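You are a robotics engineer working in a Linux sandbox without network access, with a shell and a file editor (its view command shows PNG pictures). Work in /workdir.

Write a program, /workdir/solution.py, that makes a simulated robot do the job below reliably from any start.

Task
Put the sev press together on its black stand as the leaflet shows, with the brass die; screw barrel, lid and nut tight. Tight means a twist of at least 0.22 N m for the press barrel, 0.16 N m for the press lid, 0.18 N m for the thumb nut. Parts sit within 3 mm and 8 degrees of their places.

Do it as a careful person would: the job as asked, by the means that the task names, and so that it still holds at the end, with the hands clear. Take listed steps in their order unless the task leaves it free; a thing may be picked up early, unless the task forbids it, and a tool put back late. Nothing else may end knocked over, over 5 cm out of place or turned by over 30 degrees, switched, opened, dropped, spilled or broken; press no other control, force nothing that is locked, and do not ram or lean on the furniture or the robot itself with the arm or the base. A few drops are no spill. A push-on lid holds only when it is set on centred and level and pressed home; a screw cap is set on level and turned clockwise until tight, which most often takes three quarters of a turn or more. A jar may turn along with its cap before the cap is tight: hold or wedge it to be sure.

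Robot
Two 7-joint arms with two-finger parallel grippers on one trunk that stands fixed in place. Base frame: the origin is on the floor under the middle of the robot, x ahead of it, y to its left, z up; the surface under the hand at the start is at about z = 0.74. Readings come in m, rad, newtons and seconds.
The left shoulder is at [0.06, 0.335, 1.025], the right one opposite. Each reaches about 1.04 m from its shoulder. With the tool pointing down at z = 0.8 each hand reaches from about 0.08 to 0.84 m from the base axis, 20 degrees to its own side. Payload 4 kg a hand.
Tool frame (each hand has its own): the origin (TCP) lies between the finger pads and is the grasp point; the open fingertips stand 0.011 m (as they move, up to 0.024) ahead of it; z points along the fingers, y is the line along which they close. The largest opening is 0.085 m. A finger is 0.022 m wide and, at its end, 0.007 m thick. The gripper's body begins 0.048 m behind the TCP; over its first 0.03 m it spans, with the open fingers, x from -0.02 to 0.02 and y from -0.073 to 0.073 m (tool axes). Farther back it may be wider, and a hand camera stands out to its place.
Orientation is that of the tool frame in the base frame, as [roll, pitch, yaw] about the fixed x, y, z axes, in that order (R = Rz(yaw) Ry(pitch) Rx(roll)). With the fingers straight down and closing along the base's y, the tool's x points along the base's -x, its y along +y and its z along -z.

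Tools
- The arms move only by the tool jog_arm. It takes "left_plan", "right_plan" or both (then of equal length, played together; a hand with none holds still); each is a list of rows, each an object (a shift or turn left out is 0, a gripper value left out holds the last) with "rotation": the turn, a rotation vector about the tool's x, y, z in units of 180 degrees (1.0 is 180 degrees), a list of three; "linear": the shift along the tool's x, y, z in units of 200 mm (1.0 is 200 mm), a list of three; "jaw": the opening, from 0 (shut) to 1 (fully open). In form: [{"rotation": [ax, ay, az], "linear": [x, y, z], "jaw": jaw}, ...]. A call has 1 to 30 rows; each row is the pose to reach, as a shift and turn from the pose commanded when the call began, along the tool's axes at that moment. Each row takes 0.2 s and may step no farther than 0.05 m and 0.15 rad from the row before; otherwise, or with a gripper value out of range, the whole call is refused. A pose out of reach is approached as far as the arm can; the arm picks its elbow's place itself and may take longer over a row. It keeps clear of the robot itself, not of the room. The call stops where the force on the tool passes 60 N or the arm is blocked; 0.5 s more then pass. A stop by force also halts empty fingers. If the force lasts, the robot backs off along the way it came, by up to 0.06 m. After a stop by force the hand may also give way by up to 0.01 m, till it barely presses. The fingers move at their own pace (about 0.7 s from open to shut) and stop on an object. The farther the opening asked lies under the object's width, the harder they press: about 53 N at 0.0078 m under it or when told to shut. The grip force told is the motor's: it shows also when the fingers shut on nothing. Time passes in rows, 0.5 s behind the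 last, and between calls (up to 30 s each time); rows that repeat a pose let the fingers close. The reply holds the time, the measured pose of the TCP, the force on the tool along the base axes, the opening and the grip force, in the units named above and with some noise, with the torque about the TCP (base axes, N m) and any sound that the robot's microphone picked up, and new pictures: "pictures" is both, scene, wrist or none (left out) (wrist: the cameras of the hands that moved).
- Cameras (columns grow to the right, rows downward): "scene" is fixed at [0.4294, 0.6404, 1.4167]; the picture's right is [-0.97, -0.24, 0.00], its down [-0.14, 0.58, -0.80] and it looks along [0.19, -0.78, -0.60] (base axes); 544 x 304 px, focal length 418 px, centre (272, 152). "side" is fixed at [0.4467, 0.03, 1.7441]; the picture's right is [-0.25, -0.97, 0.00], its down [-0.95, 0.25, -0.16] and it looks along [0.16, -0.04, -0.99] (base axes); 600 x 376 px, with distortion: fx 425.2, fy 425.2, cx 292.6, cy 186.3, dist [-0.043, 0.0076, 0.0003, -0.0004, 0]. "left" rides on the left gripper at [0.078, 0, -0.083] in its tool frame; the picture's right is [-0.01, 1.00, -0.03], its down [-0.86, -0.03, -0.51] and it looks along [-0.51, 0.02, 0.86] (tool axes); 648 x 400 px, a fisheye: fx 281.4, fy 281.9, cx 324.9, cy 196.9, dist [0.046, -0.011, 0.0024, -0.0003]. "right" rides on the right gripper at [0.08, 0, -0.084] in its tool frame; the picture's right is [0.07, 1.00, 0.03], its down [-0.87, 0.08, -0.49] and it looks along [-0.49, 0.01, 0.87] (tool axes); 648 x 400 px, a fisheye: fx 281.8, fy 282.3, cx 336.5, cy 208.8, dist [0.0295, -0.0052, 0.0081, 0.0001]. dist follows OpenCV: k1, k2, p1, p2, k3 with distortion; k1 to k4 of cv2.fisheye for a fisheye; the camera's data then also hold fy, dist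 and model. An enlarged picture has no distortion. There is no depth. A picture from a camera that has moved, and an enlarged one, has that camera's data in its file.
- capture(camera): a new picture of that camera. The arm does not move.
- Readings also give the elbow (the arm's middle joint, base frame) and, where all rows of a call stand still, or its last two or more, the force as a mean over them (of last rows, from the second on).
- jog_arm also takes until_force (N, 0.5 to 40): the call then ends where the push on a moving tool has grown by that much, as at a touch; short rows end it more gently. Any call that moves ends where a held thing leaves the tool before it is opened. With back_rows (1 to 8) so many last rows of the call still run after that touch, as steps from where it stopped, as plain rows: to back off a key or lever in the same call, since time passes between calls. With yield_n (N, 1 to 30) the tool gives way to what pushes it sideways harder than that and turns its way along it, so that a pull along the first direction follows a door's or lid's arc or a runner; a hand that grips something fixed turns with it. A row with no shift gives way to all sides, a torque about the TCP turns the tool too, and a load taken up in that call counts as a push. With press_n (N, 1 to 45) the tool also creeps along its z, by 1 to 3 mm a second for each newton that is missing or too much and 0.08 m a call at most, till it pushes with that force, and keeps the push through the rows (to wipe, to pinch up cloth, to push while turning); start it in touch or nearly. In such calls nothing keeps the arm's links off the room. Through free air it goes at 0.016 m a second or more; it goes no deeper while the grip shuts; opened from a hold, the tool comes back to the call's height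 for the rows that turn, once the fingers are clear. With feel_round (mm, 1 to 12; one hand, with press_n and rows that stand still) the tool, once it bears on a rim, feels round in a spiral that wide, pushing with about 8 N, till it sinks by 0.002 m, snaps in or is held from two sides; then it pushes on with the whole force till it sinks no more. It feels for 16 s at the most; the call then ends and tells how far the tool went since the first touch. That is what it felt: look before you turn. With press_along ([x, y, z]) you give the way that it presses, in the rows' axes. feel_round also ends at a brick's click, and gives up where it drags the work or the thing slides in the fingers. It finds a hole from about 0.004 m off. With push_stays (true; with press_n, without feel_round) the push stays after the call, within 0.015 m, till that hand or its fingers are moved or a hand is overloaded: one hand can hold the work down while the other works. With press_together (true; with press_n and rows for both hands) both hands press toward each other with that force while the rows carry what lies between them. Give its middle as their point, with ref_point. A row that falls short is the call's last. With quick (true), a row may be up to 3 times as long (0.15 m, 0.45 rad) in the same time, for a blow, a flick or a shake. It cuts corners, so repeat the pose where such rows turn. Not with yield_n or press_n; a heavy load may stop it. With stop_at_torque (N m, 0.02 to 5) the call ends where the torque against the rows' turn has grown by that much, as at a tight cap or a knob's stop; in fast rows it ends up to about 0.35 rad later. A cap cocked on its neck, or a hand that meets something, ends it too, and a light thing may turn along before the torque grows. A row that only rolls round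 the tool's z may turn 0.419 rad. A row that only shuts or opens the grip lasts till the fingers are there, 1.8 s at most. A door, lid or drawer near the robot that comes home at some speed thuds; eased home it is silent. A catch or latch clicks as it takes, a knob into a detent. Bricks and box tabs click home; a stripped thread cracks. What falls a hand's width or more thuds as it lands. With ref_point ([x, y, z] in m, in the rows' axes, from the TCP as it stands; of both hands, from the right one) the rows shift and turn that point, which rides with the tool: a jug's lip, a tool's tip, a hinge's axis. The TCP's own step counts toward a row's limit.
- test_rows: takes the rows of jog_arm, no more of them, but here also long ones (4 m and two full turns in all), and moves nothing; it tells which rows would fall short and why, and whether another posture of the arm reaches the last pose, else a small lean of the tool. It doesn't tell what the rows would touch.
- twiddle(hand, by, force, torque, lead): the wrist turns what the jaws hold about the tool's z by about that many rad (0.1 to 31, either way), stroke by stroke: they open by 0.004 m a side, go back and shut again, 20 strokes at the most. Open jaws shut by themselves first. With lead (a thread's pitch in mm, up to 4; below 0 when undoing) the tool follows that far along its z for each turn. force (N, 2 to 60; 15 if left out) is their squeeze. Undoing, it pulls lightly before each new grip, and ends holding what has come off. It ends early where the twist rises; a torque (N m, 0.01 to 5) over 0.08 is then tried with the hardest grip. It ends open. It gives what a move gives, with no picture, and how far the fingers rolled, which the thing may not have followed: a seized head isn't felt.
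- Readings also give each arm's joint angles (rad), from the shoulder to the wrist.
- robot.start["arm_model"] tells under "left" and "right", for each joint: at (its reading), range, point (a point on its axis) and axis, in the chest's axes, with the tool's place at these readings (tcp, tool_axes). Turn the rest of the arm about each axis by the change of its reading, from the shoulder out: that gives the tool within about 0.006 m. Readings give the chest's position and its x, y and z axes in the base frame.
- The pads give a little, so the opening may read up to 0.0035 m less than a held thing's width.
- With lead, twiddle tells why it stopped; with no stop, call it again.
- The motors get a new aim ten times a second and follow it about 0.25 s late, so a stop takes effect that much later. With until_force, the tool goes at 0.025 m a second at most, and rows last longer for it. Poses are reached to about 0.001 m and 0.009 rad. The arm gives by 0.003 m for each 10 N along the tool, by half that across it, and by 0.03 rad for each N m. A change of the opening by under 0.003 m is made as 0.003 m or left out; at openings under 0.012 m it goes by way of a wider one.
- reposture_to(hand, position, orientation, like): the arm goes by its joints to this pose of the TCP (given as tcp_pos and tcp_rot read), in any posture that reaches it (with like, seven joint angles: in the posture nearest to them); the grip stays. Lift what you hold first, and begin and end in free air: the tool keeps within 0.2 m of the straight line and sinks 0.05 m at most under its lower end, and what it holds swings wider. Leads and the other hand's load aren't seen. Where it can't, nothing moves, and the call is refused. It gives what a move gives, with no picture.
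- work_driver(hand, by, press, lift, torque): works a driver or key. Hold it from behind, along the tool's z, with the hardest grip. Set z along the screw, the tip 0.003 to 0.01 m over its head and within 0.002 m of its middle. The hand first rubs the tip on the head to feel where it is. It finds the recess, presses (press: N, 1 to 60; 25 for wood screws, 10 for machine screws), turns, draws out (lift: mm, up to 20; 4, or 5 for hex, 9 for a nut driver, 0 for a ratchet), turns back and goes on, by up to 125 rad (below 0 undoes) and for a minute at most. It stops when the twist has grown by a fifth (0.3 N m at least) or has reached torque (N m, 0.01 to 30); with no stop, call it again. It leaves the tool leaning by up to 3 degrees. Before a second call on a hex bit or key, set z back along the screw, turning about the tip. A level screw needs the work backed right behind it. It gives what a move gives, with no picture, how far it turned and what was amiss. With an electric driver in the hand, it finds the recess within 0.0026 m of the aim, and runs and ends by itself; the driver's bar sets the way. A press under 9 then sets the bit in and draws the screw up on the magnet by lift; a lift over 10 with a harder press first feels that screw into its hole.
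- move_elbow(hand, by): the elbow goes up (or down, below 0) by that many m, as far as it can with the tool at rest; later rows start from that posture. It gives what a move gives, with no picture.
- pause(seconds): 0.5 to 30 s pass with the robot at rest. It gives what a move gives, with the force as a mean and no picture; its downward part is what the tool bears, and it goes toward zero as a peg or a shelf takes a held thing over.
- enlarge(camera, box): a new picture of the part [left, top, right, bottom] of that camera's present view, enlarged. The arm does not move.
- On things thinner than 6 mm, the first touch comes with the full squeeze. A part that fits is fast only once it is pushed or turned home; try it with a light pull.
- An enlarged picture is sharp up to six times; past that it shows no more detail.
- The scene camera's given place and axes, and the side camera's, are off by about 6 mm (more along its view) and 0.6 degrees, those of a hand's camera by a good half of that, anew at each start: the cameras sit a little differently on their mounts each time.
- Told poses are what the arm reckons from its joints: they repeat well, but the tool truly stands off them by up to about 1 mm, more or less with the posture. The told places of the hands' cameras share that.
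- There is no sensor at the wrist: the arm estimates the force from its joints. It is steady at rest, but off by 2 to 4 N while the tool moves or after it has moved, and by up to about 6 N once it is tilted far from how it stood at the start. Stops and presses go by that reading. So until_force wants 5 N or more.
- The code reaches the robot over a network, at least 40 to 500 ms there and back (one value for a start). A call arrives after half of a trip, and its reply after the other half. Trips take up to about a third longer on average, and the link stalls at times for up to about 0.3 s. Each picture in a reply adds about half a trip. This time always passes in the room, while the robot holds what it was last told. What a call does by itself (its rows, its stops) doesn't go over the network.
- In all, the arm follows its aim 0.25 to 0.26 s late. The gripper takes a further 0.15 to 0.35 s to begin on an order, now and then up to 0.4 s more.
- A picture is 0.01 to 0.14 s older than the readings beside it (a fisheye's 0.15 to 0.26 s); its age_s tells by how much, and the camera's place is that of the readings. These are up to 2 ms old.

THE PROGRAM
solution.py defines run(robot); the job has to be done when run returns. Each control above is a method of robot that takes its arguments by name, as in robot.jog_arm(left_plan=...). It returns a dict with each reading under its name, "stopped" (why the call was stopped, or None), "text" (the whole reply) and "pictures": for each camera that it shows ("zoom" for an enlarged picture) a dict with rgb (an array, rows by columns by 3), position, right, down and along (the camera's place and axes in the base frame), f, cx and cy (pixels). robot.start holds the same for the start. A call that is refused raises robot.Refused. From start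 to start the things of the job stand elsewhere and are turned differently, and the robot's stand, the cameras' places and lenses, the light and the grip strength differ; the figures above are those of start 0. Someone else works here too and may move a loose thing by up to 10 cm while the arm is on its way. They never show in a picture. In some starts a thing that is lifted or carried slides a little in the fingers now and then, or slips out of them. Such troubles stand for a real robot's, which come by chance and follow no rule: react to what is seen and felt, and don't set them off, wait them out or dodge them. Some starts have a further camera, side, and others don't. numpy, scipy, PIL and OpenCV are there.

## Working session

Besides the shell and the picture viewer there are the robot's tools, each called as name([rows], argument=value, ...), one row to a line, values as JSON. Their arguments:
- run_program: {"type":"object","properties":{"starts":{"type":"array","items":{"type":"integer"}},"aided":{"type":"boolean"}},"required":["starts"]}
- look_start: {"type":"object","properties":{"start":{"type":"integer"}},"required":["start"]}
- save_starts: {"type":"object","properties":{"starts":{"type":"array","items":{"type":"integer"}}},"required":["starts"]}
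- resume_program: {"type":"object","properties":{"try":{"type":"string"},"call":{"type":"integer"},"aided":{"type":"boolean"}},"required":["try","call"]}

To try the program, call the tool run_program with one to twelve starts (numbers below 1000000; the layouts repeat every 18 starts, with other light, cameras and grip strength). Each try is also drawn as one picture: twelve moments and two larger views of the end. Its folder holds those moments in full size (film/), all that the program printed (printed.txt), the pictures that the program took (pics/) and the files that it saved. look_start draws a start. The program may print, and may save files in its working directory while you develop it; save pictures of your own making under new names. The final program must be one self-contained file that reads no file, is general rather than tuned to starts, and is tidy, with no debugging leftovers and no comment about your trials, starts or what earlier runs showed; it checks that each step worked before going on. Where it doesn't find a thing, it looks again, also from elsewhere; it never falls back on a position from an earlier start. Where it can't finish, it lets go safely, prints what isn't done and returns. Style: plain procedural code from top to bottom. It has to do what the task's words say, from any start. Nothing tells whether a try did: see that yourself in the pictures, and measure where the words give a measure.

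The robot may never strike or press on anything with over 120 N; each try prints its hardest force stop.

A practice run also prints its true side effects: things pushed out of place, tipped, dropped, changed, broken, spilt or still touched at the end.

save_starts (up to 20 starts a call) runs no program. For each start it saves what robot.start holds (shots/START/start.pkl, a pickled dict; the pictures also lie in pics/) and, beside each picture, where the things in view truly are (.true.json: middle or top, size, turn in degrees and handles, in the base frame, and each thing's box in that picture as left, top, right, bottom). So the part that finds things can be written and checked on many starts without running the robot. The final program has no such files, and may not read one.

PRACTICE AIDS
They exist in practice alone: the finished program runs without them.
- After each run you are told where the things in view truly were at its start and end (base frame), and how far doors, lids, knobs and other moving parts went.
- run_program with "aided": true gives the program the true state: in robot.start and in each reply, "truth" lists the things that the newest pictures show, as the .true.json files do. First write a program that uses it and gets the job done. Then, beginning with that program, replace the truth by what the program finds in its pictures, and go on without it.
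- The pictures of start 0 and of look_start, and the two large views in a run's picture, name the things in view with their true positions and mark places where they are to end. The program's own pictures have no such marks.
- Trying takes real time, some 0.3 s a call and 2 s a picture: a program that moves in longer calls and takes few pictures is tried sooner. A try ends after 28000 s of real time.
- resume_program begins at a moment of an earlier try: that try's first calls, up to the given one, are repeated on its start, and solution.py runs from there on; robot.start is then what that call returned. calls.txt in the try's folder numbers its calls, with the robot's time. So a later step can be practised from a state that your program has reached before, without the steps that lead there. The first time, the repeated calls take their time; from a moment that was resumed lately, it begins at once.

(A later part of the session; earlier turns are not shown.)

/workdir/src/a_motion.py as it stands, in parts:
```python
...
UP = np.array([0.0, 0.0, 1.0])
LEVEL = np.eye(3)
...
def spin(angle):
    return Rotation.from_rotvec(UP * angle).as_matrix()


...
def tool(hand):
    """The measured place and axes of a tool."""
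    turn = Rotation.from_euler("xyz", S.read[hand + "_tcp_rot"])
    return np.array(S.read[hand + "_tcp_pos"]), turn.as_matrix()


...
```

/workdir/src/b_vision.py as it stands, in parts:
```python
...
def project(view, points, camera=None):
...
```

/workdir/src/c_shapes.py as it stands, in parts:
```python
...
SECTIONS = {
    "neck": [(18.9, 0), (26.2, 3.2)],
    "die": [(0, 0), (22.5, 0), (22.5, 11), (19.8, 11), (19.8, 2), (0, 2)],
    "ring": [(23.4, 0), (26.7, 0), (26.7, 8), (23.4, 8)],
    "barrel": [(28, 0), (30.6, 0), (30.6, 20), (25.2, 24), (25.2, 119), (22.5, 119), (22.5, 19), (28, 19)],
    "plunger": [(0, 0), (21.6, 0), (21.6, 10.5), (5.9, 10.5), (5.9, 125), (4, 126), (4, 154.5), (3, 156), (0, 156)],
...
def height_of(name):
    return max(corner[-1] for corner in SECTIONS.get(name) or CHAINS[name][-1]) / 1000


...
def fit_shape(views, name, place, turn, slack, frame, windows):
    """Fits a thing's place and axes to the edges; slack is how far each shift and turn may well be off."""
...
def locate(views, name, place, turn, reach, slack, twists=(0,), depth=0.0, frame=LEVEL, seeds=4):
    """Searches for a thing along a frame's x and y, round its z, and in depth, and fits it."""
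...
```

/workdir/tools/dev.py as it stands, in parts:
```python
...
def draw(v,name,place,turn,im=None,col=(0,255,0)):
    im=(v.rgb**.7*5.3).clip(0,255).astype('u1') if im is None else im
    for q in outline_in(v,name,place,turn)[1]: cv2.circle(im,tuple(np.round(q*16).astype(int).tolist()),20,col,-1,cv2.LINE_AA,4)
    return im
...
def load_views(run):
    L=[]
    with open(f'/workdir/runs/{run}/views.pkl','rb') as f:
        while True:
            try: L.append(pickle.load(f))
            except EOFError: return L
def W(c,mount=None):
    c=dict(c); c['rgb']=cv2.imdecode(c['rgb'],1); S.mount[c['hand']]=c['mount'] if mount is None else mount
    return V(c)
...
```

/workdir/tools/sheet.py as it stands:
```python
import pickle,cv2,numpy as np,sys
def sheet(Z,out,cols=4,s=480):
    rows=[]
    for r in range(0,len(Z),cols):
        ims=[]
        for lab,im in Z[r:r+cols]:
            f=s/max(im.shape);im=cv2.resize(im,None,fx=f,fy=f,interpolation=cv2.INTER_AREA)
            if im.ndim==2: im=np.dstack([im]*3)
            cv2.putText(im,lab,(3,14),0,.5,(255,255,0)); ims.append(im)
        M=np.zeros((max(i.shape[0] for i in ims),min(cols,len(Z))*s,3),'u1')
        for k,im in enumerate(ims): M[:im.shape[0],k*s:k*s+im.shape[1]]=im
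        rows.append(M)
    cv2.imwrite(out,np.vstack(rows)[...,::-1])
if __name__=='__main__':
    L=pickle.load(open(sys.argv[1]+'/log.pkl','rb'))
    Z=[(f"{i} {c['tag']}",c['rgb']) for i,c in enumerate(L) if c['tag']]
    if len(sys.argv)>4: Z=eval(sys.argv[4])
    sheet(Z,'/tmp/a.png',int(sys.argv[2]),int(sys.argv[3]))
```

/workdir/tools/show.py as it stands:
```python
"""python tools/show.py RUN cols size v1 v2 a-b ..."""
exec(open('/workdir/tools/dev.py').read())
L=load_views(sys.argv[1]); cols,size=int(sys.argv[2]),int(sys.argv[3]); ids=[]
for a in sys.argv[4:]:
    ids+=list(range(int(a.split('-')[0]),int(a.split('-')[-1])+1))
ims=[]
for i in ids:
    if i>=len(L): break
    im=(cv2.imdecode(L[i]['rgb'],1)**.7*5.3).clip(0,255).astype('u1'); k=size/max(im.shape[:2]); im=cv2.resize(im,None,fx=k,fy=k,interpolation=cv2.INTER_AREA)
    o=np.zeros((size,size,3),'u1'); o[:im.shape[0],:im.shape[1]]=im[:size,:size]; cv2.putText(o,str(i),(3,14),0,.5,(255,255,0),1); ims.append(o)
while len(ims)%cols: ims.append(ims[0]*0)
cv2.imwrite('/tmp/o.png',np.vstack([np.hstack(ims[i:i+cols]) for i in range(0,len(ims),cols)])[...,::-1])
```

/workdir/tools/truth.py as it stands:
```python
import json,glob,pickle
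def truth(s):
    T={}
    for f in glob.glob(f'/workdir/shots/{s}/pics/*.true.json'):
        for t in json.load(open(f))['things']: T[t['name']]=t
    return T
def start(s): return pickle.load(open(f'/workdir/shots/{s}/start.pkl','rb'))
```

View /workdir/runs/029_start5/film.png

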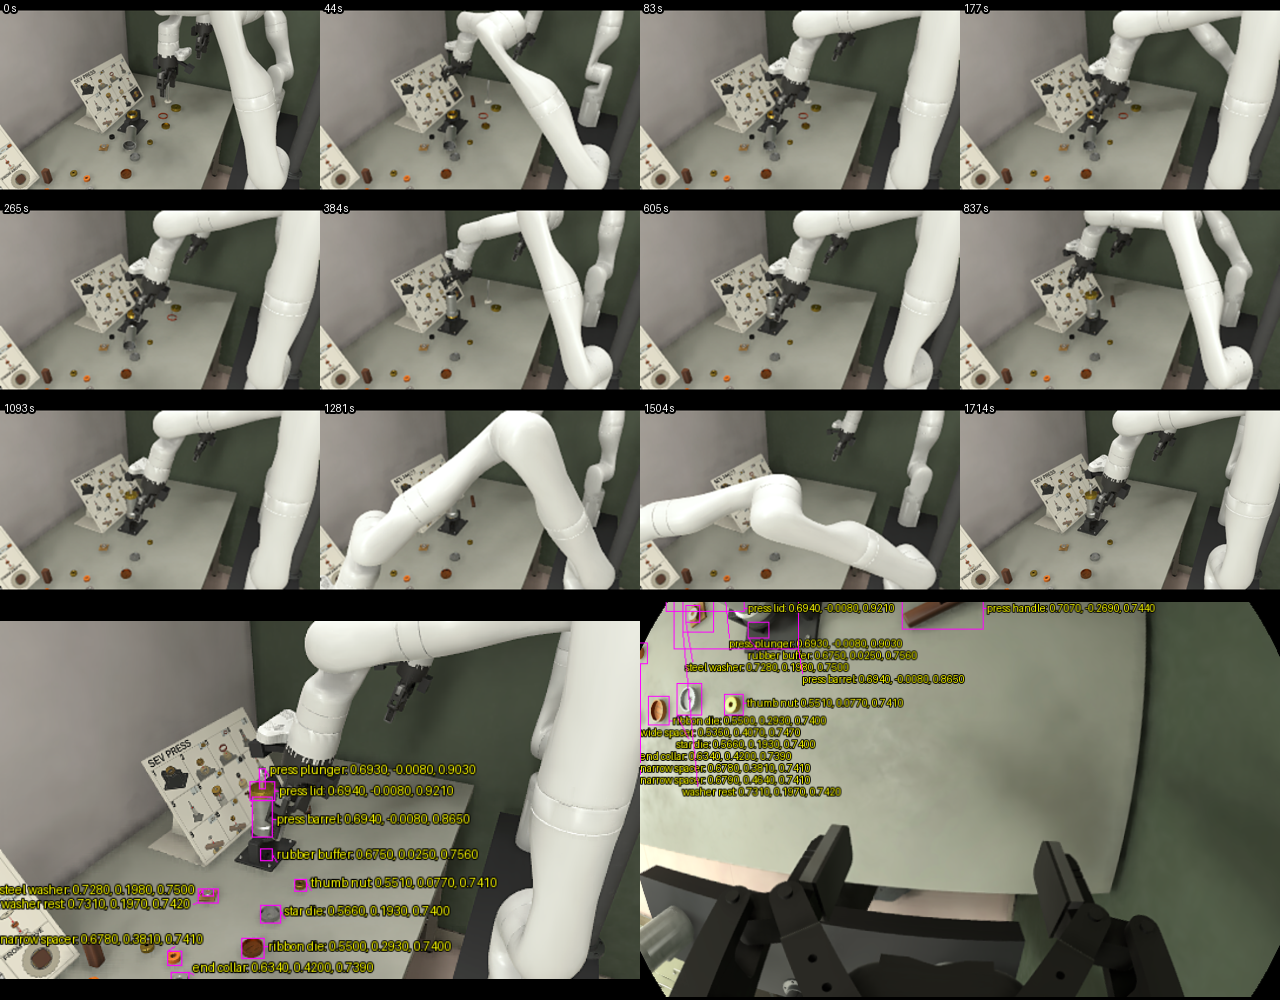

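```bash
cd /workdir && sed -n '1,/===== buffer/p' runs/029_start5/log.txt | grep -Ev "guess|settle|ELBOW|stroke .* False|mount scores" | cut -c1-200
```

```text
c1 v-1 t7 straighten left -0.0337 [0.105, 0.361, -0.576, 1.401, 0.194, 1.436, 2.464] [0.0657, 0.3799, 1.443]
c2 v-1 t16 straighten right 0.124 [-0.569, 0.386, -1.326, 1.47, 0.374, 1.573, 2.405] [0.0781, -0.2752, 1.4421]
c6 v7 t27 stand [0.6912 -0.011 0.8052] 0.9258 0.6875
c21 v15 t52 mount left [3.88 1.07 1.13 -5.05 4.04 -5.02] [0.6932 -0.008 0.8137]
c34 v21 t76 mount right [4.23 -2.04 -5.57 4.53 1.85 -0.05] [0.6937 -0.0081 0.814]
c39 v29 t92 stock {'die': [np.float64(0.76)], 'ring': [np.float64(0.85)], 'barrel': [np.float64(0.54)], 'plunger': [np.float64(0.48)], 'lid': [np.float64(0.88)], 'buffer': [np.float64(0.73)], 'handle'
c39 v29 t92 ===== die real 125 cpu 50
c48 v38 t159    true die [0.535, -0.074, 0.74] 0 -6
c50 v39 t162 inspect die [0.8708 0.932 0.0963] 0 [0.5353 -0.0736 0.7409] -0
c50 v39 t162 plan die True right 0.3309 [0.5327 -0.0745 0.7636 0.299 0.3 0] [0.6912 -0.0093 0.8752 0.4738 0.2999 0] 0.0224
c54 v40 t167 last look die 0.8193 [0.266 -0.0672 -0.127]
c60 v41 t174    true die [0.536, -0.075, 0.74] 0 -6
c60 v41 t174 load die 0.7665 0.7658 0.0447 18
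c60 v41 t174   first [-0.169 -0.2877 0.1909] 0.0048
c62 v42 t177    true die [0.668, -0.051, 0.852] 0 4
c62 v42 t177 aim neck 0.9825 [0.1916 0.1055 -0.1885]
c64 v43 t179    true die [0.693, -0.008, 0.851] 1 -1
c64 v43 t179 load die 0.7237 0.7238 0.0447 17
c64 v43 t179   change [-0.0787 0.3355 0.4472] -0.0052
c64 v43 t179   mid [0.6933 -0.0081 0.8519]
c67 v43 t183 down die 0 0.0797 False [-0.6, -0.1, 1.2]
c71 v44 t188    true die [0.694, -0.008, 0.819] 0 -1
c73 v45 t190 on press die 0.7223 [0.13 -0.12 79.21] 0.0038 -0.0002
c73 v45 t190 ===== ring real 207 cpu 69
c81 v54 t225    true ring [0.588, -0.157, 0.739] 0 -49
c83 v55 t228 inspect ring [0.895] 0 [0.5881 -0.1563 0.7389] -0.0722
c83 v55 t228 plan ring True right 0.7004 [0.5805 -0.1339 0.7618 0.3234 -0 0] [0.67 -0.01 0.88 1.47 0 0] 0.0323
c87 v56 t233    true ring [0.536, -0.162, 0.739] 0 -49
c87 v56 t233 last look ring 0.0149 [-3.16 0.6 -0]
c87 v56 t233 TROUBLE the ring is no longer where it was
c98 v66 t269 inspect ring [0.8787] 0 [0.5358 -0.1621 0.7385] 0.0002
c98 v66 t269 plan ring True right 0.6936 [0.5277 -0.1398 0.7613 0.3454 -0 0] [0.67 -0.01 0.88 1.47 0 0] 0.031
c102 v67 t274 last look ring 0.7348 [0.28 -0.2958 -0.1424]
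c109 v68 t283    true ring [0.536, -0.162, 0.739] 1 -49
c109 v68 t283 load ring 0.723 0.6971 0.0061 60.3
c109 v68 t283   first [-0.2776 0.1169 0.656] 0.0062
c111 v69 t286    true ring [0.715, -0.052, 0.86] 1 16
c111 v69 t286 aim die 0.7184 [-0.1309 0.0994 0.0343]
c113 v70 t288    true ring [0.693, -0.008, 0.86] 1 16
c113 v70 t288 load ring 0.6937 0.676 0.0061 60.5
c113 v70 t288   change [0.02 0.43 -1.47] 0.0065
c113 v70 t288   mid [0.6933 -0.0076 0.86]
c118 v70 t295 down ring 0 0.088 False [0.4, -1.0, 1.6]
c122 v71 t302    true ring [0.694, -0.008, 0.821] 0 18
c124 v72 t304 on press ring 0.7676 [0.96 0.58 81.12] 0.0607 -0.001
c124 v72 t304 ===== barrel real 321 cpu 101
c132 v81 t344    true barrel [0.636, 0.111, 0.767] 89 115
c134 v82 t347 inspect barrel [0.487 0.0618] 1.625 [0.6359 0.1109 0.764] -1.117
c134 v82 t347 plan barrel True left 2.688 [0.6452 0.0917 0.7715 -1.117 -0.1 0] [0.69 -0.01 0.94 0.7 1.5 0] 0.0131
c138 v83 t352 last look barrel 0.3879 [0.1431 0.3137 -0.1918]
c145 v84 t361    true barrel [0.637, 0.111, 0.767] 89 72
c145 v84 t361 load barrel 0.3859 0.4347 0.0508 59.4
c145 v84 t361   first [-2.22 -0.26 -0.63] -0.0218
c148 v85 t368    true barrel [0.693, -0.009, 0.918] 3 -141
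c148 v85 t368 load barrel 0.6018 0.7846 0.0508 59.9
c148 v85 t368   change [1.4 0.04 -2.01] -0.0523
c148 v85 t368   mid [0.6931 -0.0087 0.9154]
c153 v85 t377 down barrel 0 0.0756 False [-0.6, 1.0, -4.2]
c157 v86 t383    true barrel [0.694, -0.008, 0.872] 0 -141
c159 v87 t386 on press barrel 0.8912 [0.07 -0.15 76.74] 0.002 -0.0001
c159 v87 t386 stroke [-2.28 0.5 -1.5 0.5]
c161 v88 t390 last look barrel 0.7995 [-0.3723 0.0609 -0.2962]
c203 v88 t492 twists [0 0.1 1.21 1.44] 61
c210 v88 t499 twists [0 -0.6216 0.2551 0.5456 0.6397] 61.3
c214 v89 t505    true barrel [0.694, -0.008, 0.865] 0 37
c216 v90 t508 on press barrel 0.8477 [0.23 -0.19 69.77] 0.0022 -0.0002
c216 v90 t508 ===== plunger real 503 cpu 128
c224 v99 t539    true plunger [0.622, -0.305, 0.813] 0 -59
c226 v100 t542 inspect plunger [0.6582 0.0974] 0 [0.6224 -0.3044 0.8136] -0
c226 v100 t542 plan plunger True right 0.2403 [0.6174 -0.3068 0.8676 0.4528 0.5 0] [0.6887 -0.0106 1.087 0.4738 0.5009 0] 0.0733
c230 v101 t547 last look plunger 0.7448 [-0.0523 -0.1799 0.0552]
c235 v102 t553    true plunger [0.622, -0.305, 0.813] 0 -60
c235 v102 t553 load plunger 0.6373 0.6448 0.012 39.6
c235 v102 t553   first [0.0896 -0.25 -0.0862] 0.0006
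c237 v103 t557    true plunger [0.667, -0.051, 1.033] 0 -59
c237 v103 t557 aim barrel 0.7823 [-0.0136 -0.5824 -0.1065]
c239 v104 t559    true plunger [0.693, -0.009, 1.033] 0 -59
c239 v104 t559 load plunger 0.5632 0.5209 0.012 40
c239 v104 t559   change [0.7715 0.3115 -0.8742] -0.0012
c239 v104 t559   mid [0.6932 -0.0087 1.034]
c245 v104 t576 down plunger 0 0.092 False [-1.7, -1.4, 4.1]
c249 v105 t582    true plunger [0.694, -0.008, 0.903] 0 -58
c251 v106 t584 on press plunger 0.6551 [0.66 0.06 90.01] 0.0001 -0
c251 v106 t584 ===== lid real 574 cpu 141
c259 v115 t607    true lid [0.551, -0.255, 0.744] 0 -163
c261 v116 t609 inspect lid [0.9089 0.3925 0.0904] 0 [0.5506 -0.2551 0.743] -0.0468
c261 v116 t609 plan lid True right 0.6854 [0.5491 -0.2564 0.758 0.7593 0.3 0] [0.6919 -0.0089 1.035 0.4738 0.3001 0] 0.0383
c265 v117 t615 last look lid 0.8842 [0.2077 -0.4388 0.0975]
c272 v118 t624 load lid 0.8716 0.872 0.0588 37.1
c272 v118 t624   first [-0.1601 0.0026 0.1727] -0.001
c273 v118 t627    >> ['stopped in row 7 (right hand): the held thing left the tool; the commanded pose is now the measured one']
c273 v118 t627 TROUBLE the right arm was stopped on its way: stopped in row 7 (right hand): the held thing left the tool; the commanded pose is now the measured one
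c282 v127 t649    true lid [0.572, -0.195, 0.744] 0 -168
c284 v128 t652 inspect lid [0.8969 0.3961 0.0953] 0 [0.5721 -0.1947 0.7434] 0.0657
c284 v128 t652 plan lid True left 0.6019 [0.5699 -0.1924 0.759 -0.8031 0.5 0] [0.6904 -0.0065 1.035 -0.4971 0.5006 0] 0.0305
c289 v129 t663 last look lid 0.9334 [-0.6115 -0.0157 -0.3615]
c296 v130 t672 load lid 0.9316 0.9126 0.058 36.4
c296 v130 t672   first [-0.1239 -0.1654 0.7054] -0.0039
c298 v131 t677    true lid [0.668, 0.034, 1.022] 0 -151
c298 v131 t677 aim stud 0.5325 [0.6148 0.0733 -0.0073]
c300 v132 t679    true lid [0.693, -0.008, 1.022] 0 -151
c300 v132 t679 load lid 0.9237 0.9245 0.058 36.3
c300 v132 t679   change [-0.8333 0.1073 0.5853] -0.0003
c300 v132 t679   mid [0.6925 -0.0085 1.02]
c306 v132 t692 down lid 0 0.1835 False [-2.2, 3.5, 0.8]
c310 v133 t697    true lid [0.694, -0.008, 0.929] 0 -151
c312 v134 t699 on press lid 0.7967 [0.26 -0.41 183] 0.0083 -0.0016
c312 v134 t699 stroke [-2.29 0.5 -1.5 0.5]
c314 v135 t703 last look lid 0.7211 [-0.55 0.0932 0.026]
c356 v135 t801 twists [0 -0.1002 -0.0996 0.0228 0.0126 -0.0258 -0.0363 -0.0351] 62
c357 v135 t805 stroke 15.76 True [-0.8, 3.1, 0.4] 0.058
c363 v135 t814 twists [0 0.2056 0.4556 0.8195] 61.4
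c368 v135 t819 twists [0 0.5048 0.7493] 62.2
c372 v136 t824    true lid [0.694, -0.008, 0.921] 0 28
c374 v137 t827 on press lid 0.8178 [0.08 -0.26 176] 0.0313 0.0004
c374 v137 t827 ===== buffer real 839 cpu 157
```

```bash
cd /workdir && python tools/show.py 029_start5 4 320 148 149 150 151 153 155 166 167
```

```text
(no output)
```

View /tmp/o.png

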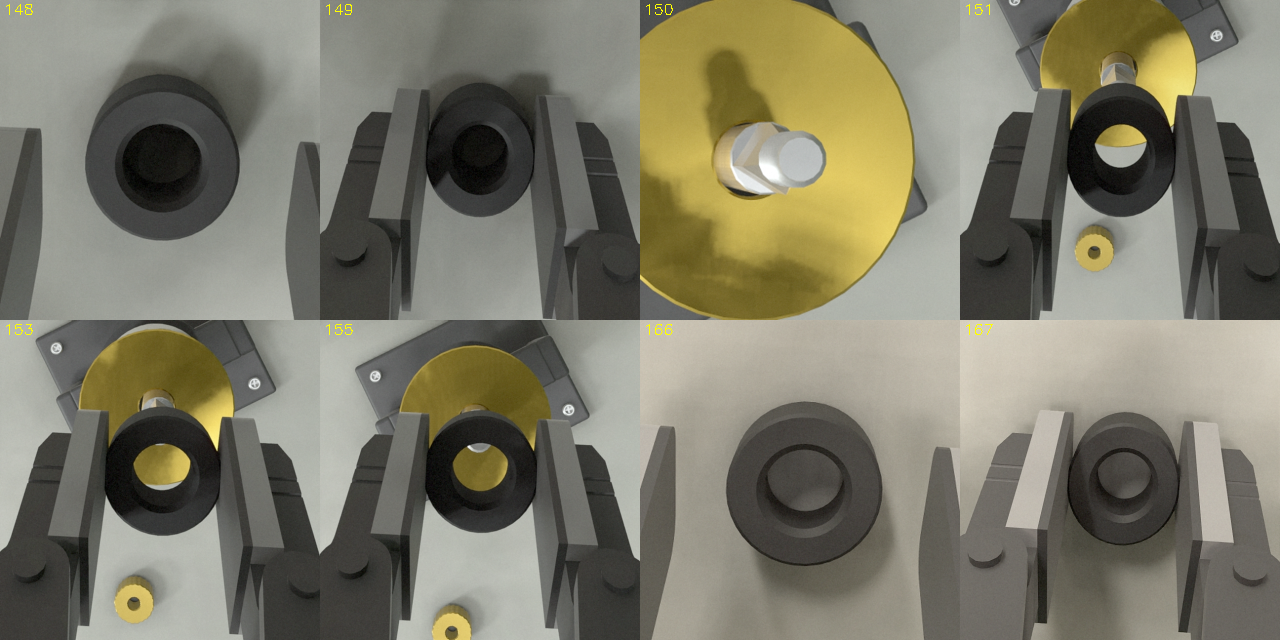

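```bash
cd /workdir && sed -n '/===== buffer/,$p' runs/029_start17/log.txt | grep -Ev "guess|settle|stroke .* False|mount scores" | awk '/ELBOW/{n++; if(n>4) next} {print}' | cut -c1-190; cat tools/dev.py
```

```text
c326 v114 t822 ===== buffer real 793 cpu 138
c334 v123 t848    true buffer [0.382, 0.261, 0.743] 0 -154
c336 v124 t852 inspect buffer [0.7049 0.1678] 0 [0.3831 0.2605 0.743] -0
c336 v124 t852 plan buffer True right 0.8067 [0.38 0.26 0.76 1.47 0.5 0] [0.6571 0.1288 1.039 0.6608 0.5006 0] 0.0289
c341 v125 t862 last look buffer 0.6169 [-0.218 0.6696 -0.0047]
c348 v126 t872    true buffer [0.383, 0.261, 0.743] 0 -154
c348 v126 t872 load buffer 0.6681 0.6404 0.0245 4.5
c348 v126 t872   first [-3.31 -0.09 3.39] 0.0031
c350 v127 t878    true buffer [0.643, 0.087, 1.02] 1 159
c350 v127 t878 aim stud 0.8407 [0.3754 0.554 -0.0065]
c352 v128 t880    true buffer [0.66, 0.134, 1.02] 1 159
c352 v128 t880 load buffer 0.7089 0.6485 0.0245 4.3
c352 v128 t880   change [-0.2352 0.1571 0.0323] -0.0062
c352 v128 t880   mid [0.6602 0.1339 1.02]
c357 v128 t893 down buffer 0 0.1964 False [-0.8, 0.4, 3.8]
c361 v129 t899    true buffer [0.661, 0.133, 0.938] 0 159
c363 v130 t901 on press buffer 0.6093 [0.5 0.72 195.6] 0.0241 0.0002
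c363 v130 t901 ===== handle real 861 cpu 144
c371 v139 t928    true handle [0.407, 0.11, 0.745] 0 172
c373 v140 t932 inspect handle [0.9315 0.6215] 0 [0.4075 0.1092 0.7442] -1.715
c373 v140 t932 plan handle True left 3.13 [0.4064 0.1094 0.7621 -0.1438 0.1 0] [0.6602 0.1315 1.038 0.4736 0.1 0] 0.003
c377 v141 t938 last look handle 0.8967 [-0.365 -0.1455 0.2182]
c383 v142 t947    true handle [0.407, 0.109, 0.745] 0 172
c383 v142 t947 load handle 0.9253 0.9032 0.022 30.3
c383 v142 t947   first [-0.0714 0.7752 -0.7938] 0.015
c385 v143 t952    true handle [0.612, 0.136, 1.02] 0 -153
c385 v143 t952 aim stud 0.7202 [0.1573 0.2387 -0.0139]
c387 v144 t954    true handle [0.662, 0.132, 1.02] 0 -153
c387 v144 t954 load handle 0.7406 0.7607 0.022 29.9
c387 v144 t954   change [-0.2503 -0.4219 -0.1844] 0.0022
c387 v144 t954   mid [0.6615 0.1314 1.02]
c392 v144 t963 down handle 0 0.2457 True [-0.2, -0.6, 0.8]
c395 v144 t968 down handle 1 0.2459 True [-0.3, -1.4, -0.5]
c398 v144 t973 down handle 2 0.2328 True [-1.6, -2.0, 0.1]
c399 v144 t975 square 0.2292 None
c400 v144 t977 square 0.2269 None
c401 v144 t979 square 0.215 None
c407 v145 t992    true handle [0.661, 0.133, 0.96] 0 93
c409 v146 t995 on press handle 0.8154 [0.35 0.56 215.3] 0.0046 0.0475
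c409 v146 t995 ===== washer real 985 cpu 153
c417 v155 t1025    true washer [0.613, 0.007, 0.751] 0 -50
c419 v156 t1028 rest 0.8428
c419 v156 t1028 inspect washer [0.9659 0.4709] 0 [0.6138 0.0065 0.7506] 0.7713
c419 v156 t1028 plan washer True right 0.9391 [0.6106 0.0021 0.7703 0.9531 0.5 0] [0.6571 0.1288 1.032 0.6608 0.4999 0] 0.0123
c424 v157 t1039 last look washer 0.9529 [-0.2503 0.1784 0.0916]
c431 v158 t1050 load washer 0.9367 0.9449 0.0231 19.4
c431 v158 t1050   first [-0.0172 0.3061 -0.0695] 0.005
c433 v159 t1055    true washer [0.642, 0.087, 1.015] 0 -67
c433 v159 t1055 aim stud 0.8507 [0.5036 0.932 -0.0038]
c435 v160 t1057    true washer [0.66, 0.134, 1.015] 0 -67
c435 v160 t1057 load washer 0.882 0.8667 0.0231 19.6
c435 v160 t1057   change [-1.54 0.09 1.24] -0.0028
c435 v160 t1057   mid [0.6598 0.1335 1.012]
c440 v160 t1066 down washer 0 0.2387 False [-0.6, -0.7, 1.2]
c444 v161 t1071    true washer [0.661, 0.134, 0.97] 0 -66
c446 v162 t1074 on press washer 0.7989 [0.24 1.2 233.2] 0.0374 0.0004
c446 v162 t1074 ===== nut real 1061 cpu 161
c454 v171 t1098    true nut [0.545, 0.03, 0.742] 0 -145
c456 v172 t1102 inspect nut [0.8087 0.2621] 0 [0.5462 0.0298 0.7413] -0
c456 v172 t1102 plan nut True left 0.6031 [0.5434 0.0316 0.7636 -0.5628 0.3 0] [0.6582 0.1331 1.04 -0.3264 0.2999 0] 0.0224
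c460 v173 t1109 last look nut 0.6538 [-0.8222 0.318 -0.0205]
c467 v174 t1119 load nut 0.576 0.5736 0.0276 25.3
c467 v174 t1119   first [-0.7349 0.1332 0.9801] 0.0021
c469 v175 t1124    true nut [0.63, 0.171, 1.015] 0 -131
c469 v175 t1124 aim stud 0.7334 [-0.0807 0.688 -0.0079]
c471 v176 t1127    true nut [0.661, 0.134, 1.015] 0 -131
c471 v176 t1127 load nut 0.5386 0.508 0.0276 24.8
c471 v176 t1127   change [0.5032 0.2995 -1.042] 0.0046
c471 v176 t1127   mid [0.6616 0.1329 1.015]
c476 v176 t1136 down nut 0 0.243 False [-1.3, -1.1, 1.9]
c480 v177 t1141    true nut [0.661, 0.133, 0.984] 0 -131
c482 v178 t1144 on press nut 0.5889 [0.23 0.86 241.8] 0.0145 0
c484 v178 t1154    ELBOW [0.442, -0.4151, 1.1791]
c485 v178 t1156    ELBOW [0.45, -0.411, 1.162]
c486 v178 t1157    ELBOW [0.45, -0.4109, 1.16]
c487 v178 t1158    ELBOW [0.45, -0.4109, 1.16]
c490 v178 t1166 stroke [-1.69 -0.13 -1.93 0.5]
c492 v179 t1170 last look nut 0.6173 [-0.4388 -0.1042 -0.0284]
c586 v179 t1424 twists [0 -0.0302 -0.0123 0.0595 0.0084 0.0942 0 -0.05] 50.7
c597 v179 t1444 twists [0 0.0627 0.0307 0.0747 0.0721 0.1548 0.2164 0.168] 49.7
c608 v179 t1465 twists [0 0.2196 0.3171 0.2852 0.2176 0.2138 0.3917 0.4912] 50.7
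c615 v179 t1475 twists [0 0.1847 0.299 0.4207 0.4014] 50.9
c623 v180 t1495    true nut [0.662, 0.133, 0.976] 0 134
c625 v181 t1498 on press nut 0.5849 [0.46 0.42 234.5] 0.0159 -0.0001
c627 v181 t1505 end real 2294 cpu 170
import sys,pickle,glob,time; sys.path.insert(0,'/workdir/tools')
from truth import *
from sheet import sheet
for f in sorted(glob.glob('/workdir/src/[a-y]_*.py')): exec(compile(open(f).read(),f,'exec'))
np.set_printoptions(precision=2,suppress=True,linewidth=200)
S.mount={h:np.zeros(6) for h in HANDS}
S.shoulder={h:np.array([.06,SIDE[h]*.33,1.025]) for h in HANDS}
def colimg(c): return np.clip(128*np.exp(np.dstack([c[...,0]+(2*c[...,1]+c[...,2])/3,c[...,0]+(c[...,2]-c[...,1])/3,c[...,0]-(c[...,1]+2*c[...,2])/3])),0,255).astype('u1')
def V(c): return make_view(c.get('hand') or c['cam'],c,c['tool'],c.get('gap',.085))
def draw(v,name,place,turn,im=None,col=(0,255,0)):
    im=(v.rgb**.7*5.3).clip(0,255).astype('u1') if im is None else im
    for q in outline_in(v,name,place,turn)[1]: cv2.circle(im,tuple(np.round(q*16).astype(int).tolist()),20,col,-1,cv2.LINE_AA,4)
    return im
I3=np.eye(3)
def note(*a): pass
NM={'fine sev die':'die','sealing ring':'ring','press barrel':'barrel','press plunger':'plunger','press lid':'lid','rubber buffer':'buffer','press handle':'handle','steel washer':'washer','thumb nut':'nut'}
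MN={v:k for k,v in NM.items()}
def load_survey(s):
    D=pickle.load(open('/workdir/tools/cal.pkl','rb'))
    L=pickle.load(open(glob.glob(f'/workdir/runs/01[89]_start{s}/log.pkl')[0],'rb'))
    S.table=truth(s)['press lid']['foot_top_z'][0]
    for h in HANDS: S.mount[h]=D[s,h][0] if (s,h) in D else np.zeros(6)
    vs=[V(c) for c in L if c.get('tag','survey')=='survey'][:8]
    for v in vs: mark_table(v)
    try: C=pickle.load(open('/tmp/stands2.pkl','rb'))
    except Exception: C={}
    if s not in C: C[s]=find_stand(vs); pickle.dump(C,open('/tmp/stands2.pkl','wb'))
    S.stand,S.long_side=C[s]; S.handle=S.long_side; S.heights=carve(vs)
    return vs
ALL=list(range(18))+[20,21,22,23]
def load_views(run):
    L=[]
    with open(f'/workdir/runs/{run}/views.pkl','rb') as f:
        while True:
            try: L.append(pickle.load(f))
            except EOFError: return L
def W(c,mount=None):
    c=dict(c); c['rgb']=cv2.imdecode(c['rgb'],1); S.mount[c['hand']]=c['mount'] if mount is None else mount
    return V(c)
def pic(v): return (v.rgb**.7*5.3).clip(0,255).astype('u1')
```

```bash
cd /workdir && cat > /tmp/t11.py <<'E'
exec(open('/workdir/tools/dev.py').read())
L=load_views('029_start5'); M=load_views('029_start17')
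ims=[]
secs={'old':SECTIONS['buffer'],'new':[(7.5,0),(12.8,0),(12.8,14),(7.5,14),(6.3,12.8),(6.3,1.2)],'new2':[(6.3,1.2),(12.7,0),(12.7,13.7),(6.3,12.8)]}
for k,sec in secs.items():
  SECTIONS['buffer']=sec; row=[]
  for c in [L[148],L[149],L[151],L[166],L[167],M[125],M[126],M[128]]:
    v=W(c); t=c['truth']['buffer']; foot=np.array(t['centre'])-UP*.007
    turn=v.tool[1]; own=spin(np.arctan2(turn[1,1],turn[0,1]))
    if c['hold']:
        s=1-c['gap']/.0256
        own=own*(1+s*np.array([-1,.85 if k=='old' else .6,0]))
        f=locate([v],'buffer',foot,own,.003,[.002,.002,.0007,.002,.002,.015],frame=turn[:,[2,0,1]])
        g=locate([v],'buffer',foot,own,.014,[.002,.002,.0007,.002,.002,.015],np.linspace(-.4,.4,21),frame=turn[:,[2,0,1]])
        print(k,'held',c['gap'],round(f.score,2),(f.place-foot)*1000,round(g.score,2),(g.place-foot)*1000)
    else:
        f=locate([v],'buffer',foot,own,.003,[.003,.003,.0003,.002,.002,.02])
        print(k,'free',round(f.score,2),(f.place-foot)*1000)
    im=draw(v,'buffer',f.place,f.turn); p=project(v,foot+UP*.007).astype(int); h=int(.02*v.lens['f']/np.linalg.norm(foot-v.eye))
    row.append(cv2.resize(im[max(p[1]-h,0):p[1]+h,max(p[0]-h,0):p[0]+h],(320,320)))
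  ims.append(np.hstack([row[i] for i in (2,3,4,7)]))
cv2.imwrite('/tmp/o.png',np.vstack(ims)[...,::-1])
E
python /tmp/t11.py
```

```text
old free 0.5 [-0.15 -0.34 -0.12]
old held 0.0231 0.36 [ 0.03  0.23 -3.92] 0.52 [-1.43  1.81 -8.72]
old held 0.0231 0.48 [-1.34  0.59 -3.77] 0.6 [-2.41  0.82 -9.17]
old free 0.52 [0.52 0.64 0.04]
old held 0.0231 0.39 [-0.18 -0.03 -2.63] 0.6 [-0.1  -1.72 -9.65]
old free 0.62 [ 0.74  0.2  -0.  ]
old held 0.0245 0.63 [-0.12 -1.18 -4.14] 0.66 [-0.23 -3.71 -8.78]
old held 0.0245 0.72 [-0.42 -0.5  -4.72] 0.7 [-0.77 -0.81 -7.49]
new free 0.47 [-0.11 -0.49  0.1 ]
new held 0.0231 0.43 [-0.76  0.89 -3.91] 0.33 [-0.49  1.15 -4.29]
new held 0.0231 0.55 [-0.7   0.19 -2.25] 0.54 [-0.65  0.15 -2.06]
new free 0.47 [0.5  0.92 0.03]
new held 0.0231 0.49 [-0.1  -0.22 -2.74] 0.44 [ 0.02 -0.41 -2.81]
new free 0.65 [0.81 0.2  0.01]
new held 0.0245 0.58 [ 0.1  -1.2  -1.74] 0.63 [ 0.16 -1.28 -3.07]
new held 0.0245 0.66 [ 0.01 -0.51 -0.91] 0.66 [-0.22 -0.65 -0.91]
new2 free 0.56 [-0.11 -0.59  0.05]
new2 held 0.0231 0.43 [-0.38  0.33 -2.55] 0.43 [-0.31  0.76 -3.57]
new2 held 0.0231 0.64 [-0.34  0.   -1.28] 0.63 [-0.23 -0.05 -0.83]
new2 free 0.5 [0.53 0.79 0.09]
new2 held 0.0231 0.54 [ 0.45  0.36 -0.36] 0.54 [-0.13 -1.11  1.93]
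new2 free 0.78 [ 0.7  -0.04  0.03]
new2 held 0.0245 0.82 [ 0.4  -0.84 -0.61] 0.67 [ 0.04 -2.13  1.13]
new2 held 0.0245 0.75 [ 0.17 -0.53 -0.42] 0.78 [-0.07 -0.67 -0.38]
```

View /tmp/o.png

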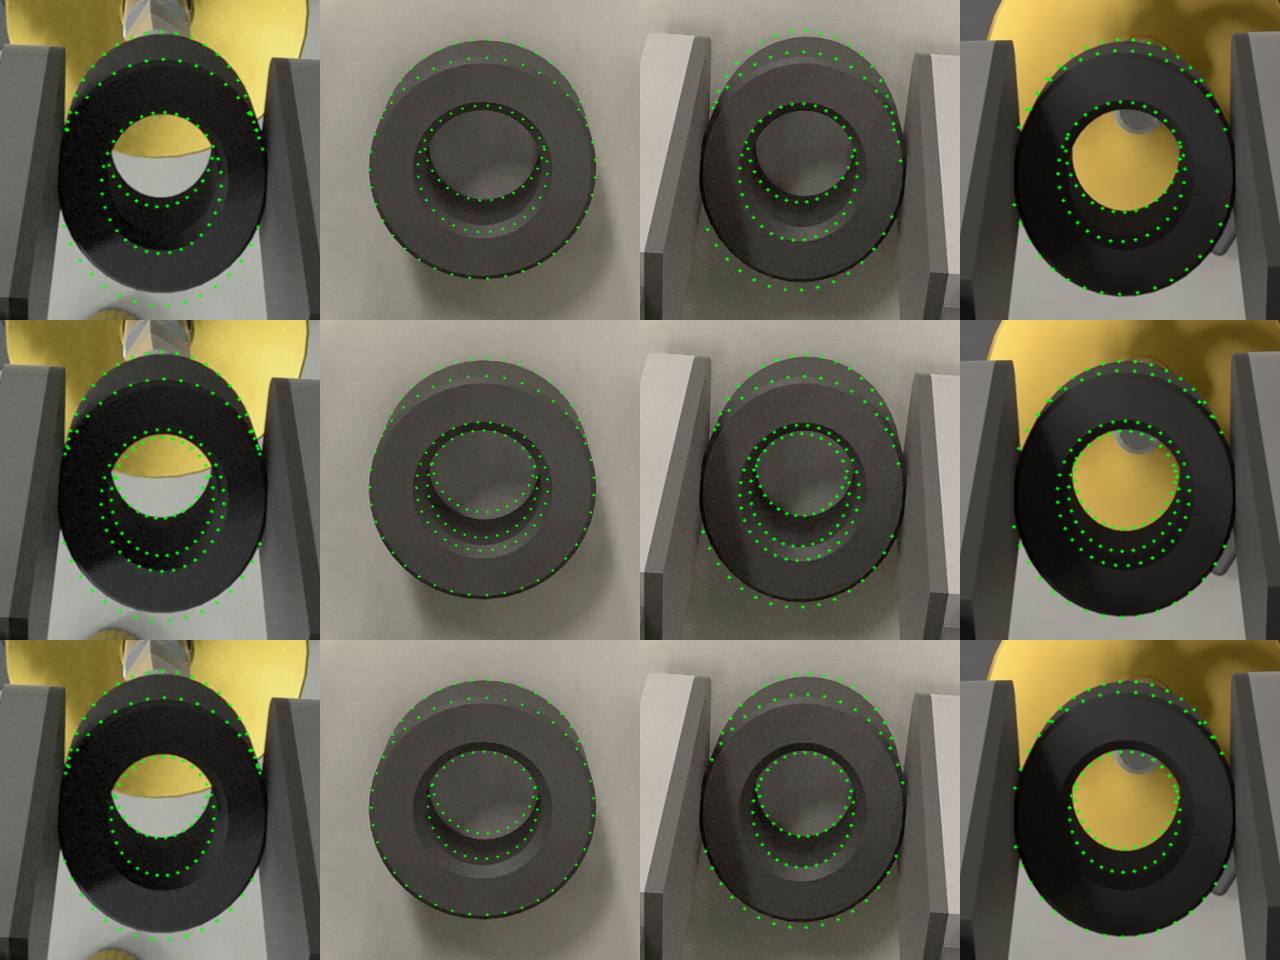

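```bash
cd /workdir && cat > /tmp/t11.py <<'E'
exec(open('/workdir/tools/dev.py').read())
L=load_views('029_start5'); M=load_views('029_start17')
C=[L[146],L[147],L[148],L[149],L[151],L[164],L[165],L[166],L[167],M[123],M[124],M[125],M[126],M[128]]
VV=[W(c) for c in C]
def ev(p,show=False):
  ro,co,rb,rc,dc,kx=p
  SECTIONS['buffer']=[(rb,dc),(ro,co),(ro,14-co),(rc,14),(rb,14-dc)]
  out=[]
  for c,v in zip(C,VV):
    t=c['truth']['buffer']; foot=np.array(t['centre'])-UP*.007; foot[2]=foot[2] if foot[2]>.8 else c['axis'][c['hand']][2]
    turn=v.tool[1]; own=spin(np.arctan2(turn[1,1],turn[0,1]))
    if c['hold']: own=own*(1+(1-c['gap']/.0256)*np.array([-1,kx,0]))
    f=locate([v],'buffer',foot,own,.002,[.003,.003,.0002,.002,.002,.002],seeds=2)
    out.append(f.score)
  if show: print(np.array(out))
  return np.mean(out)
p=np.array([12.9,.5,6.5,8,1.5,.4]); best=ev(p,1)
for step in (.3,.15):
  for i in range(6):
    for s in (1,-1):
      while True:
        q=p.copy(); q[i]+=s*step; e=ev(q)
        if e>best+.001: p,best=q,e
        else: break
  print(p,best)
ev(p,1)
E
python /tmp/t11.py; python tools/show.py 029_start17 4 320 139 140 141 144 145 146 171 172 173 176 180 181
```

```text
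[0.82 0.9  0.74 0.42 0.51 0.95 0.9  0.71 0.63 0.95 0.91 0.86 0.87 0.78]
[12.9  1.1  6.5  8.   1.5  0.1] 0.8176324406016793
[12.9   1.1   6.65  8.    1.35  0.1 ] 0.852745784850424
[0.84 0.91 0.83 0.65 0.75 0.94 0.91 0.79 0.79 0.94 0.93 0.91 0.89 0.86]
```

View /tmp/o.png

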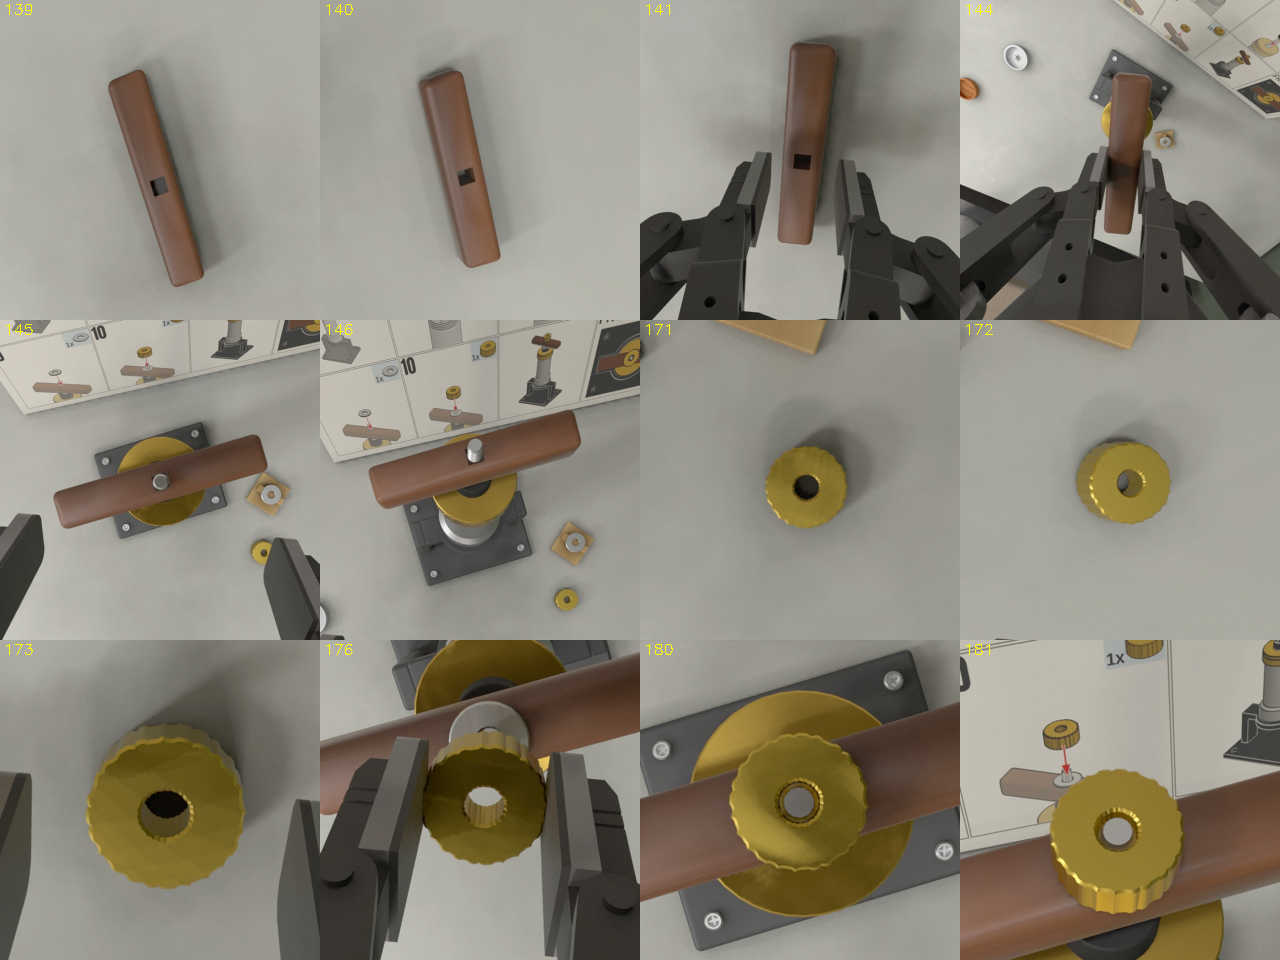

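```bash
cd /workdir && cat > /tmp/t12.py <<'E'
exec(open('/workdir/tools/dev.py').read())
L=load_views('029_start5'); M=load_views('029_start17'); N=load_views('027_start8')
def tune(name,C,mk,p,steps_=(.3,.15)):
  VV=[W(c) for c in C]; st=[]
  for c,v in zip(C,VV):
    t=c['truth'][name]; foot=np.array(t['centre'])-UP*height_of(name)/2
    st.append(locate([v],name,foot,LEVEL,.002,[.003,.003,.0002,.002,.002,.002]))
  print(name,'old',np.array([f.score for f in st]))
  def ev(p,show=False):
    SECTIONS[name]=mk(*p)
    out=[fit_shape([v],name,f.place,f.turn,np.array([.003,.003,.0002,.002,.002,.002]),LEVEL,(.001,.0006)).score for f,v in zip(st,VV)]
    if show: print(np.array(out))
    return np.mean(out)
  p=np.array(p,float); best=ev(p,1)
  for step in steps_:
    for i in range(len(p)):
      for s in (1,-1):
        while True:
          q=p.copy(); q[i]+=s*step; e=ev(q)
          if e>best+.002: p,best=q,e
          else: break
    print(p,best)
  ev(p,1); print(mk(*p))
tune('nut',[M[i] for i in (171,172,173,174,176,177,178,179,180,181)],lambda ro,co,rb,rc,dc:[(rb,dc),(ro,co),(ro,12-co),(rc,12),(rb,12-dc)],[13.7,.3,4.1,5.2,.8])
tune('plunger',[L[i] for i in (99,100,101,102,104)],lambda r,c,h,rr,s,t,tt,z:[(0,0),(r,c),(r,h),(rr,h),(rr,125),(s,126),(s,t),(tt,156),(0,156)],[21.6,0,10.5,5.9,4,154.5,3,0])
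E
python /tmp/t12.py
```

```text
nut old [0.87 0.78 0.67 0.55 0.47 0.6  0.6  0.62 0.6  0.57]
[0.86 0.75 0.6  0.61 0.47 0.55 0.5  0.53 0.66 0.56]
[13.7  0.9  4.4  4.9  0.8] 0.6592235048968302
[13.85  0.9   4.25  5.05  0.8 ] 0.6957036709559056
[0.87 0.83 0.71 0.69 0.66 0.58 0.68 0.57 0.7  0.66]
[(np.float64(4.249999999999999), np.float64(0.8)), (np.float64(13.85), np.float64(0.8999999999999999)), (np.float64(13.85), np.float64(11.1)), (np.float64(5.050000000000001), 12), (np.float64(4.249999999999999), np.float64(11.2))]
plunger old [0.82 0.59 0.74 0.65 0.57]
[0.82 0.59 0.75 0.66 0.6 ]
[ 21.6   0.   10.5   5.9   4.  153.6   3.    0. ] 0.7060424509874872
[ 21.6   0.   10.5   5.9   4.  153.6   3.    0. ] 0.7060424509874872
[0.82 0.61 0.77 0.7  0.63]
[(0, 0), (np.float64(21.6), np.float64(0.0)), (np.float64(21.6), np.float64(10.5)), (np.float64(5.9), np.float64(10.5)), (np.float64(5.9), 125), (np.float64(4.0), 126), (np.float64(4.0), np.float64(153.59999999999997)), (np.float64(3.0), 156), (0, 156)]
```

```bash
cd /workdir && python tools/show.py 029_start5 4 320 44 45 86 87 176 177 189 190 239 240 275 276; ls pics | head -30; python - <<'E'
import sys; sys.path.insert(0,'/workdir/tools')
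from truth import *
import numpy as np
for s in range(18):
    T=truth(s); st=[v for k,v in T.items() if 'stand' in k]
    P=np.array([v['centre'] for k,v in T.items() if k in('fine sev die','sealing ring','press barrel','press plunger','press lid','rubber buffer','press handle','steel washer','thumb nut')])
    print(s,P[:,:2].min(0),P[:,:2].max(0))
E
```

```text
0 [ 0.504 -0.208] [0.813 0.161]
1 [ 0.463 -0.278] [0.789 0.239]
2 [ 0.434 -0.311] [0.799 0.268]
3 [ 0.457 -0.326] [0.696 0.323]
4 [ 0.36  -0.185] [0.759 0.222]
5 [ 0.535 -0.305] [0.738 0.198]
6 [ 0.53 -0.19] [0.774 0.396]
7 [ 0.399 -0.313] [0.775 0.294]
8 [ 0.491 -0.348] [0.771 0.327]
9 [ 0.487 -0.363] [0.782 0.257]
10 [ 0.496 -0.208] [0.75  0.356]
11 [ 0.507 -0.269] [0.796 0.417]
12 [ 0.39  -0.052] [0.769 0.378]
13 [ 0.456 -0.201] [0.771 0.427]
14 [ 0.464 -0.359] [0.894 0.173]
15 [ 0.474 -0.19 ] [0.786 0.238]
16 [ 0.457 -0.29 ] [0.778 0.238]
17 [ 0.382 -0.243] [0.798 0.376]
```

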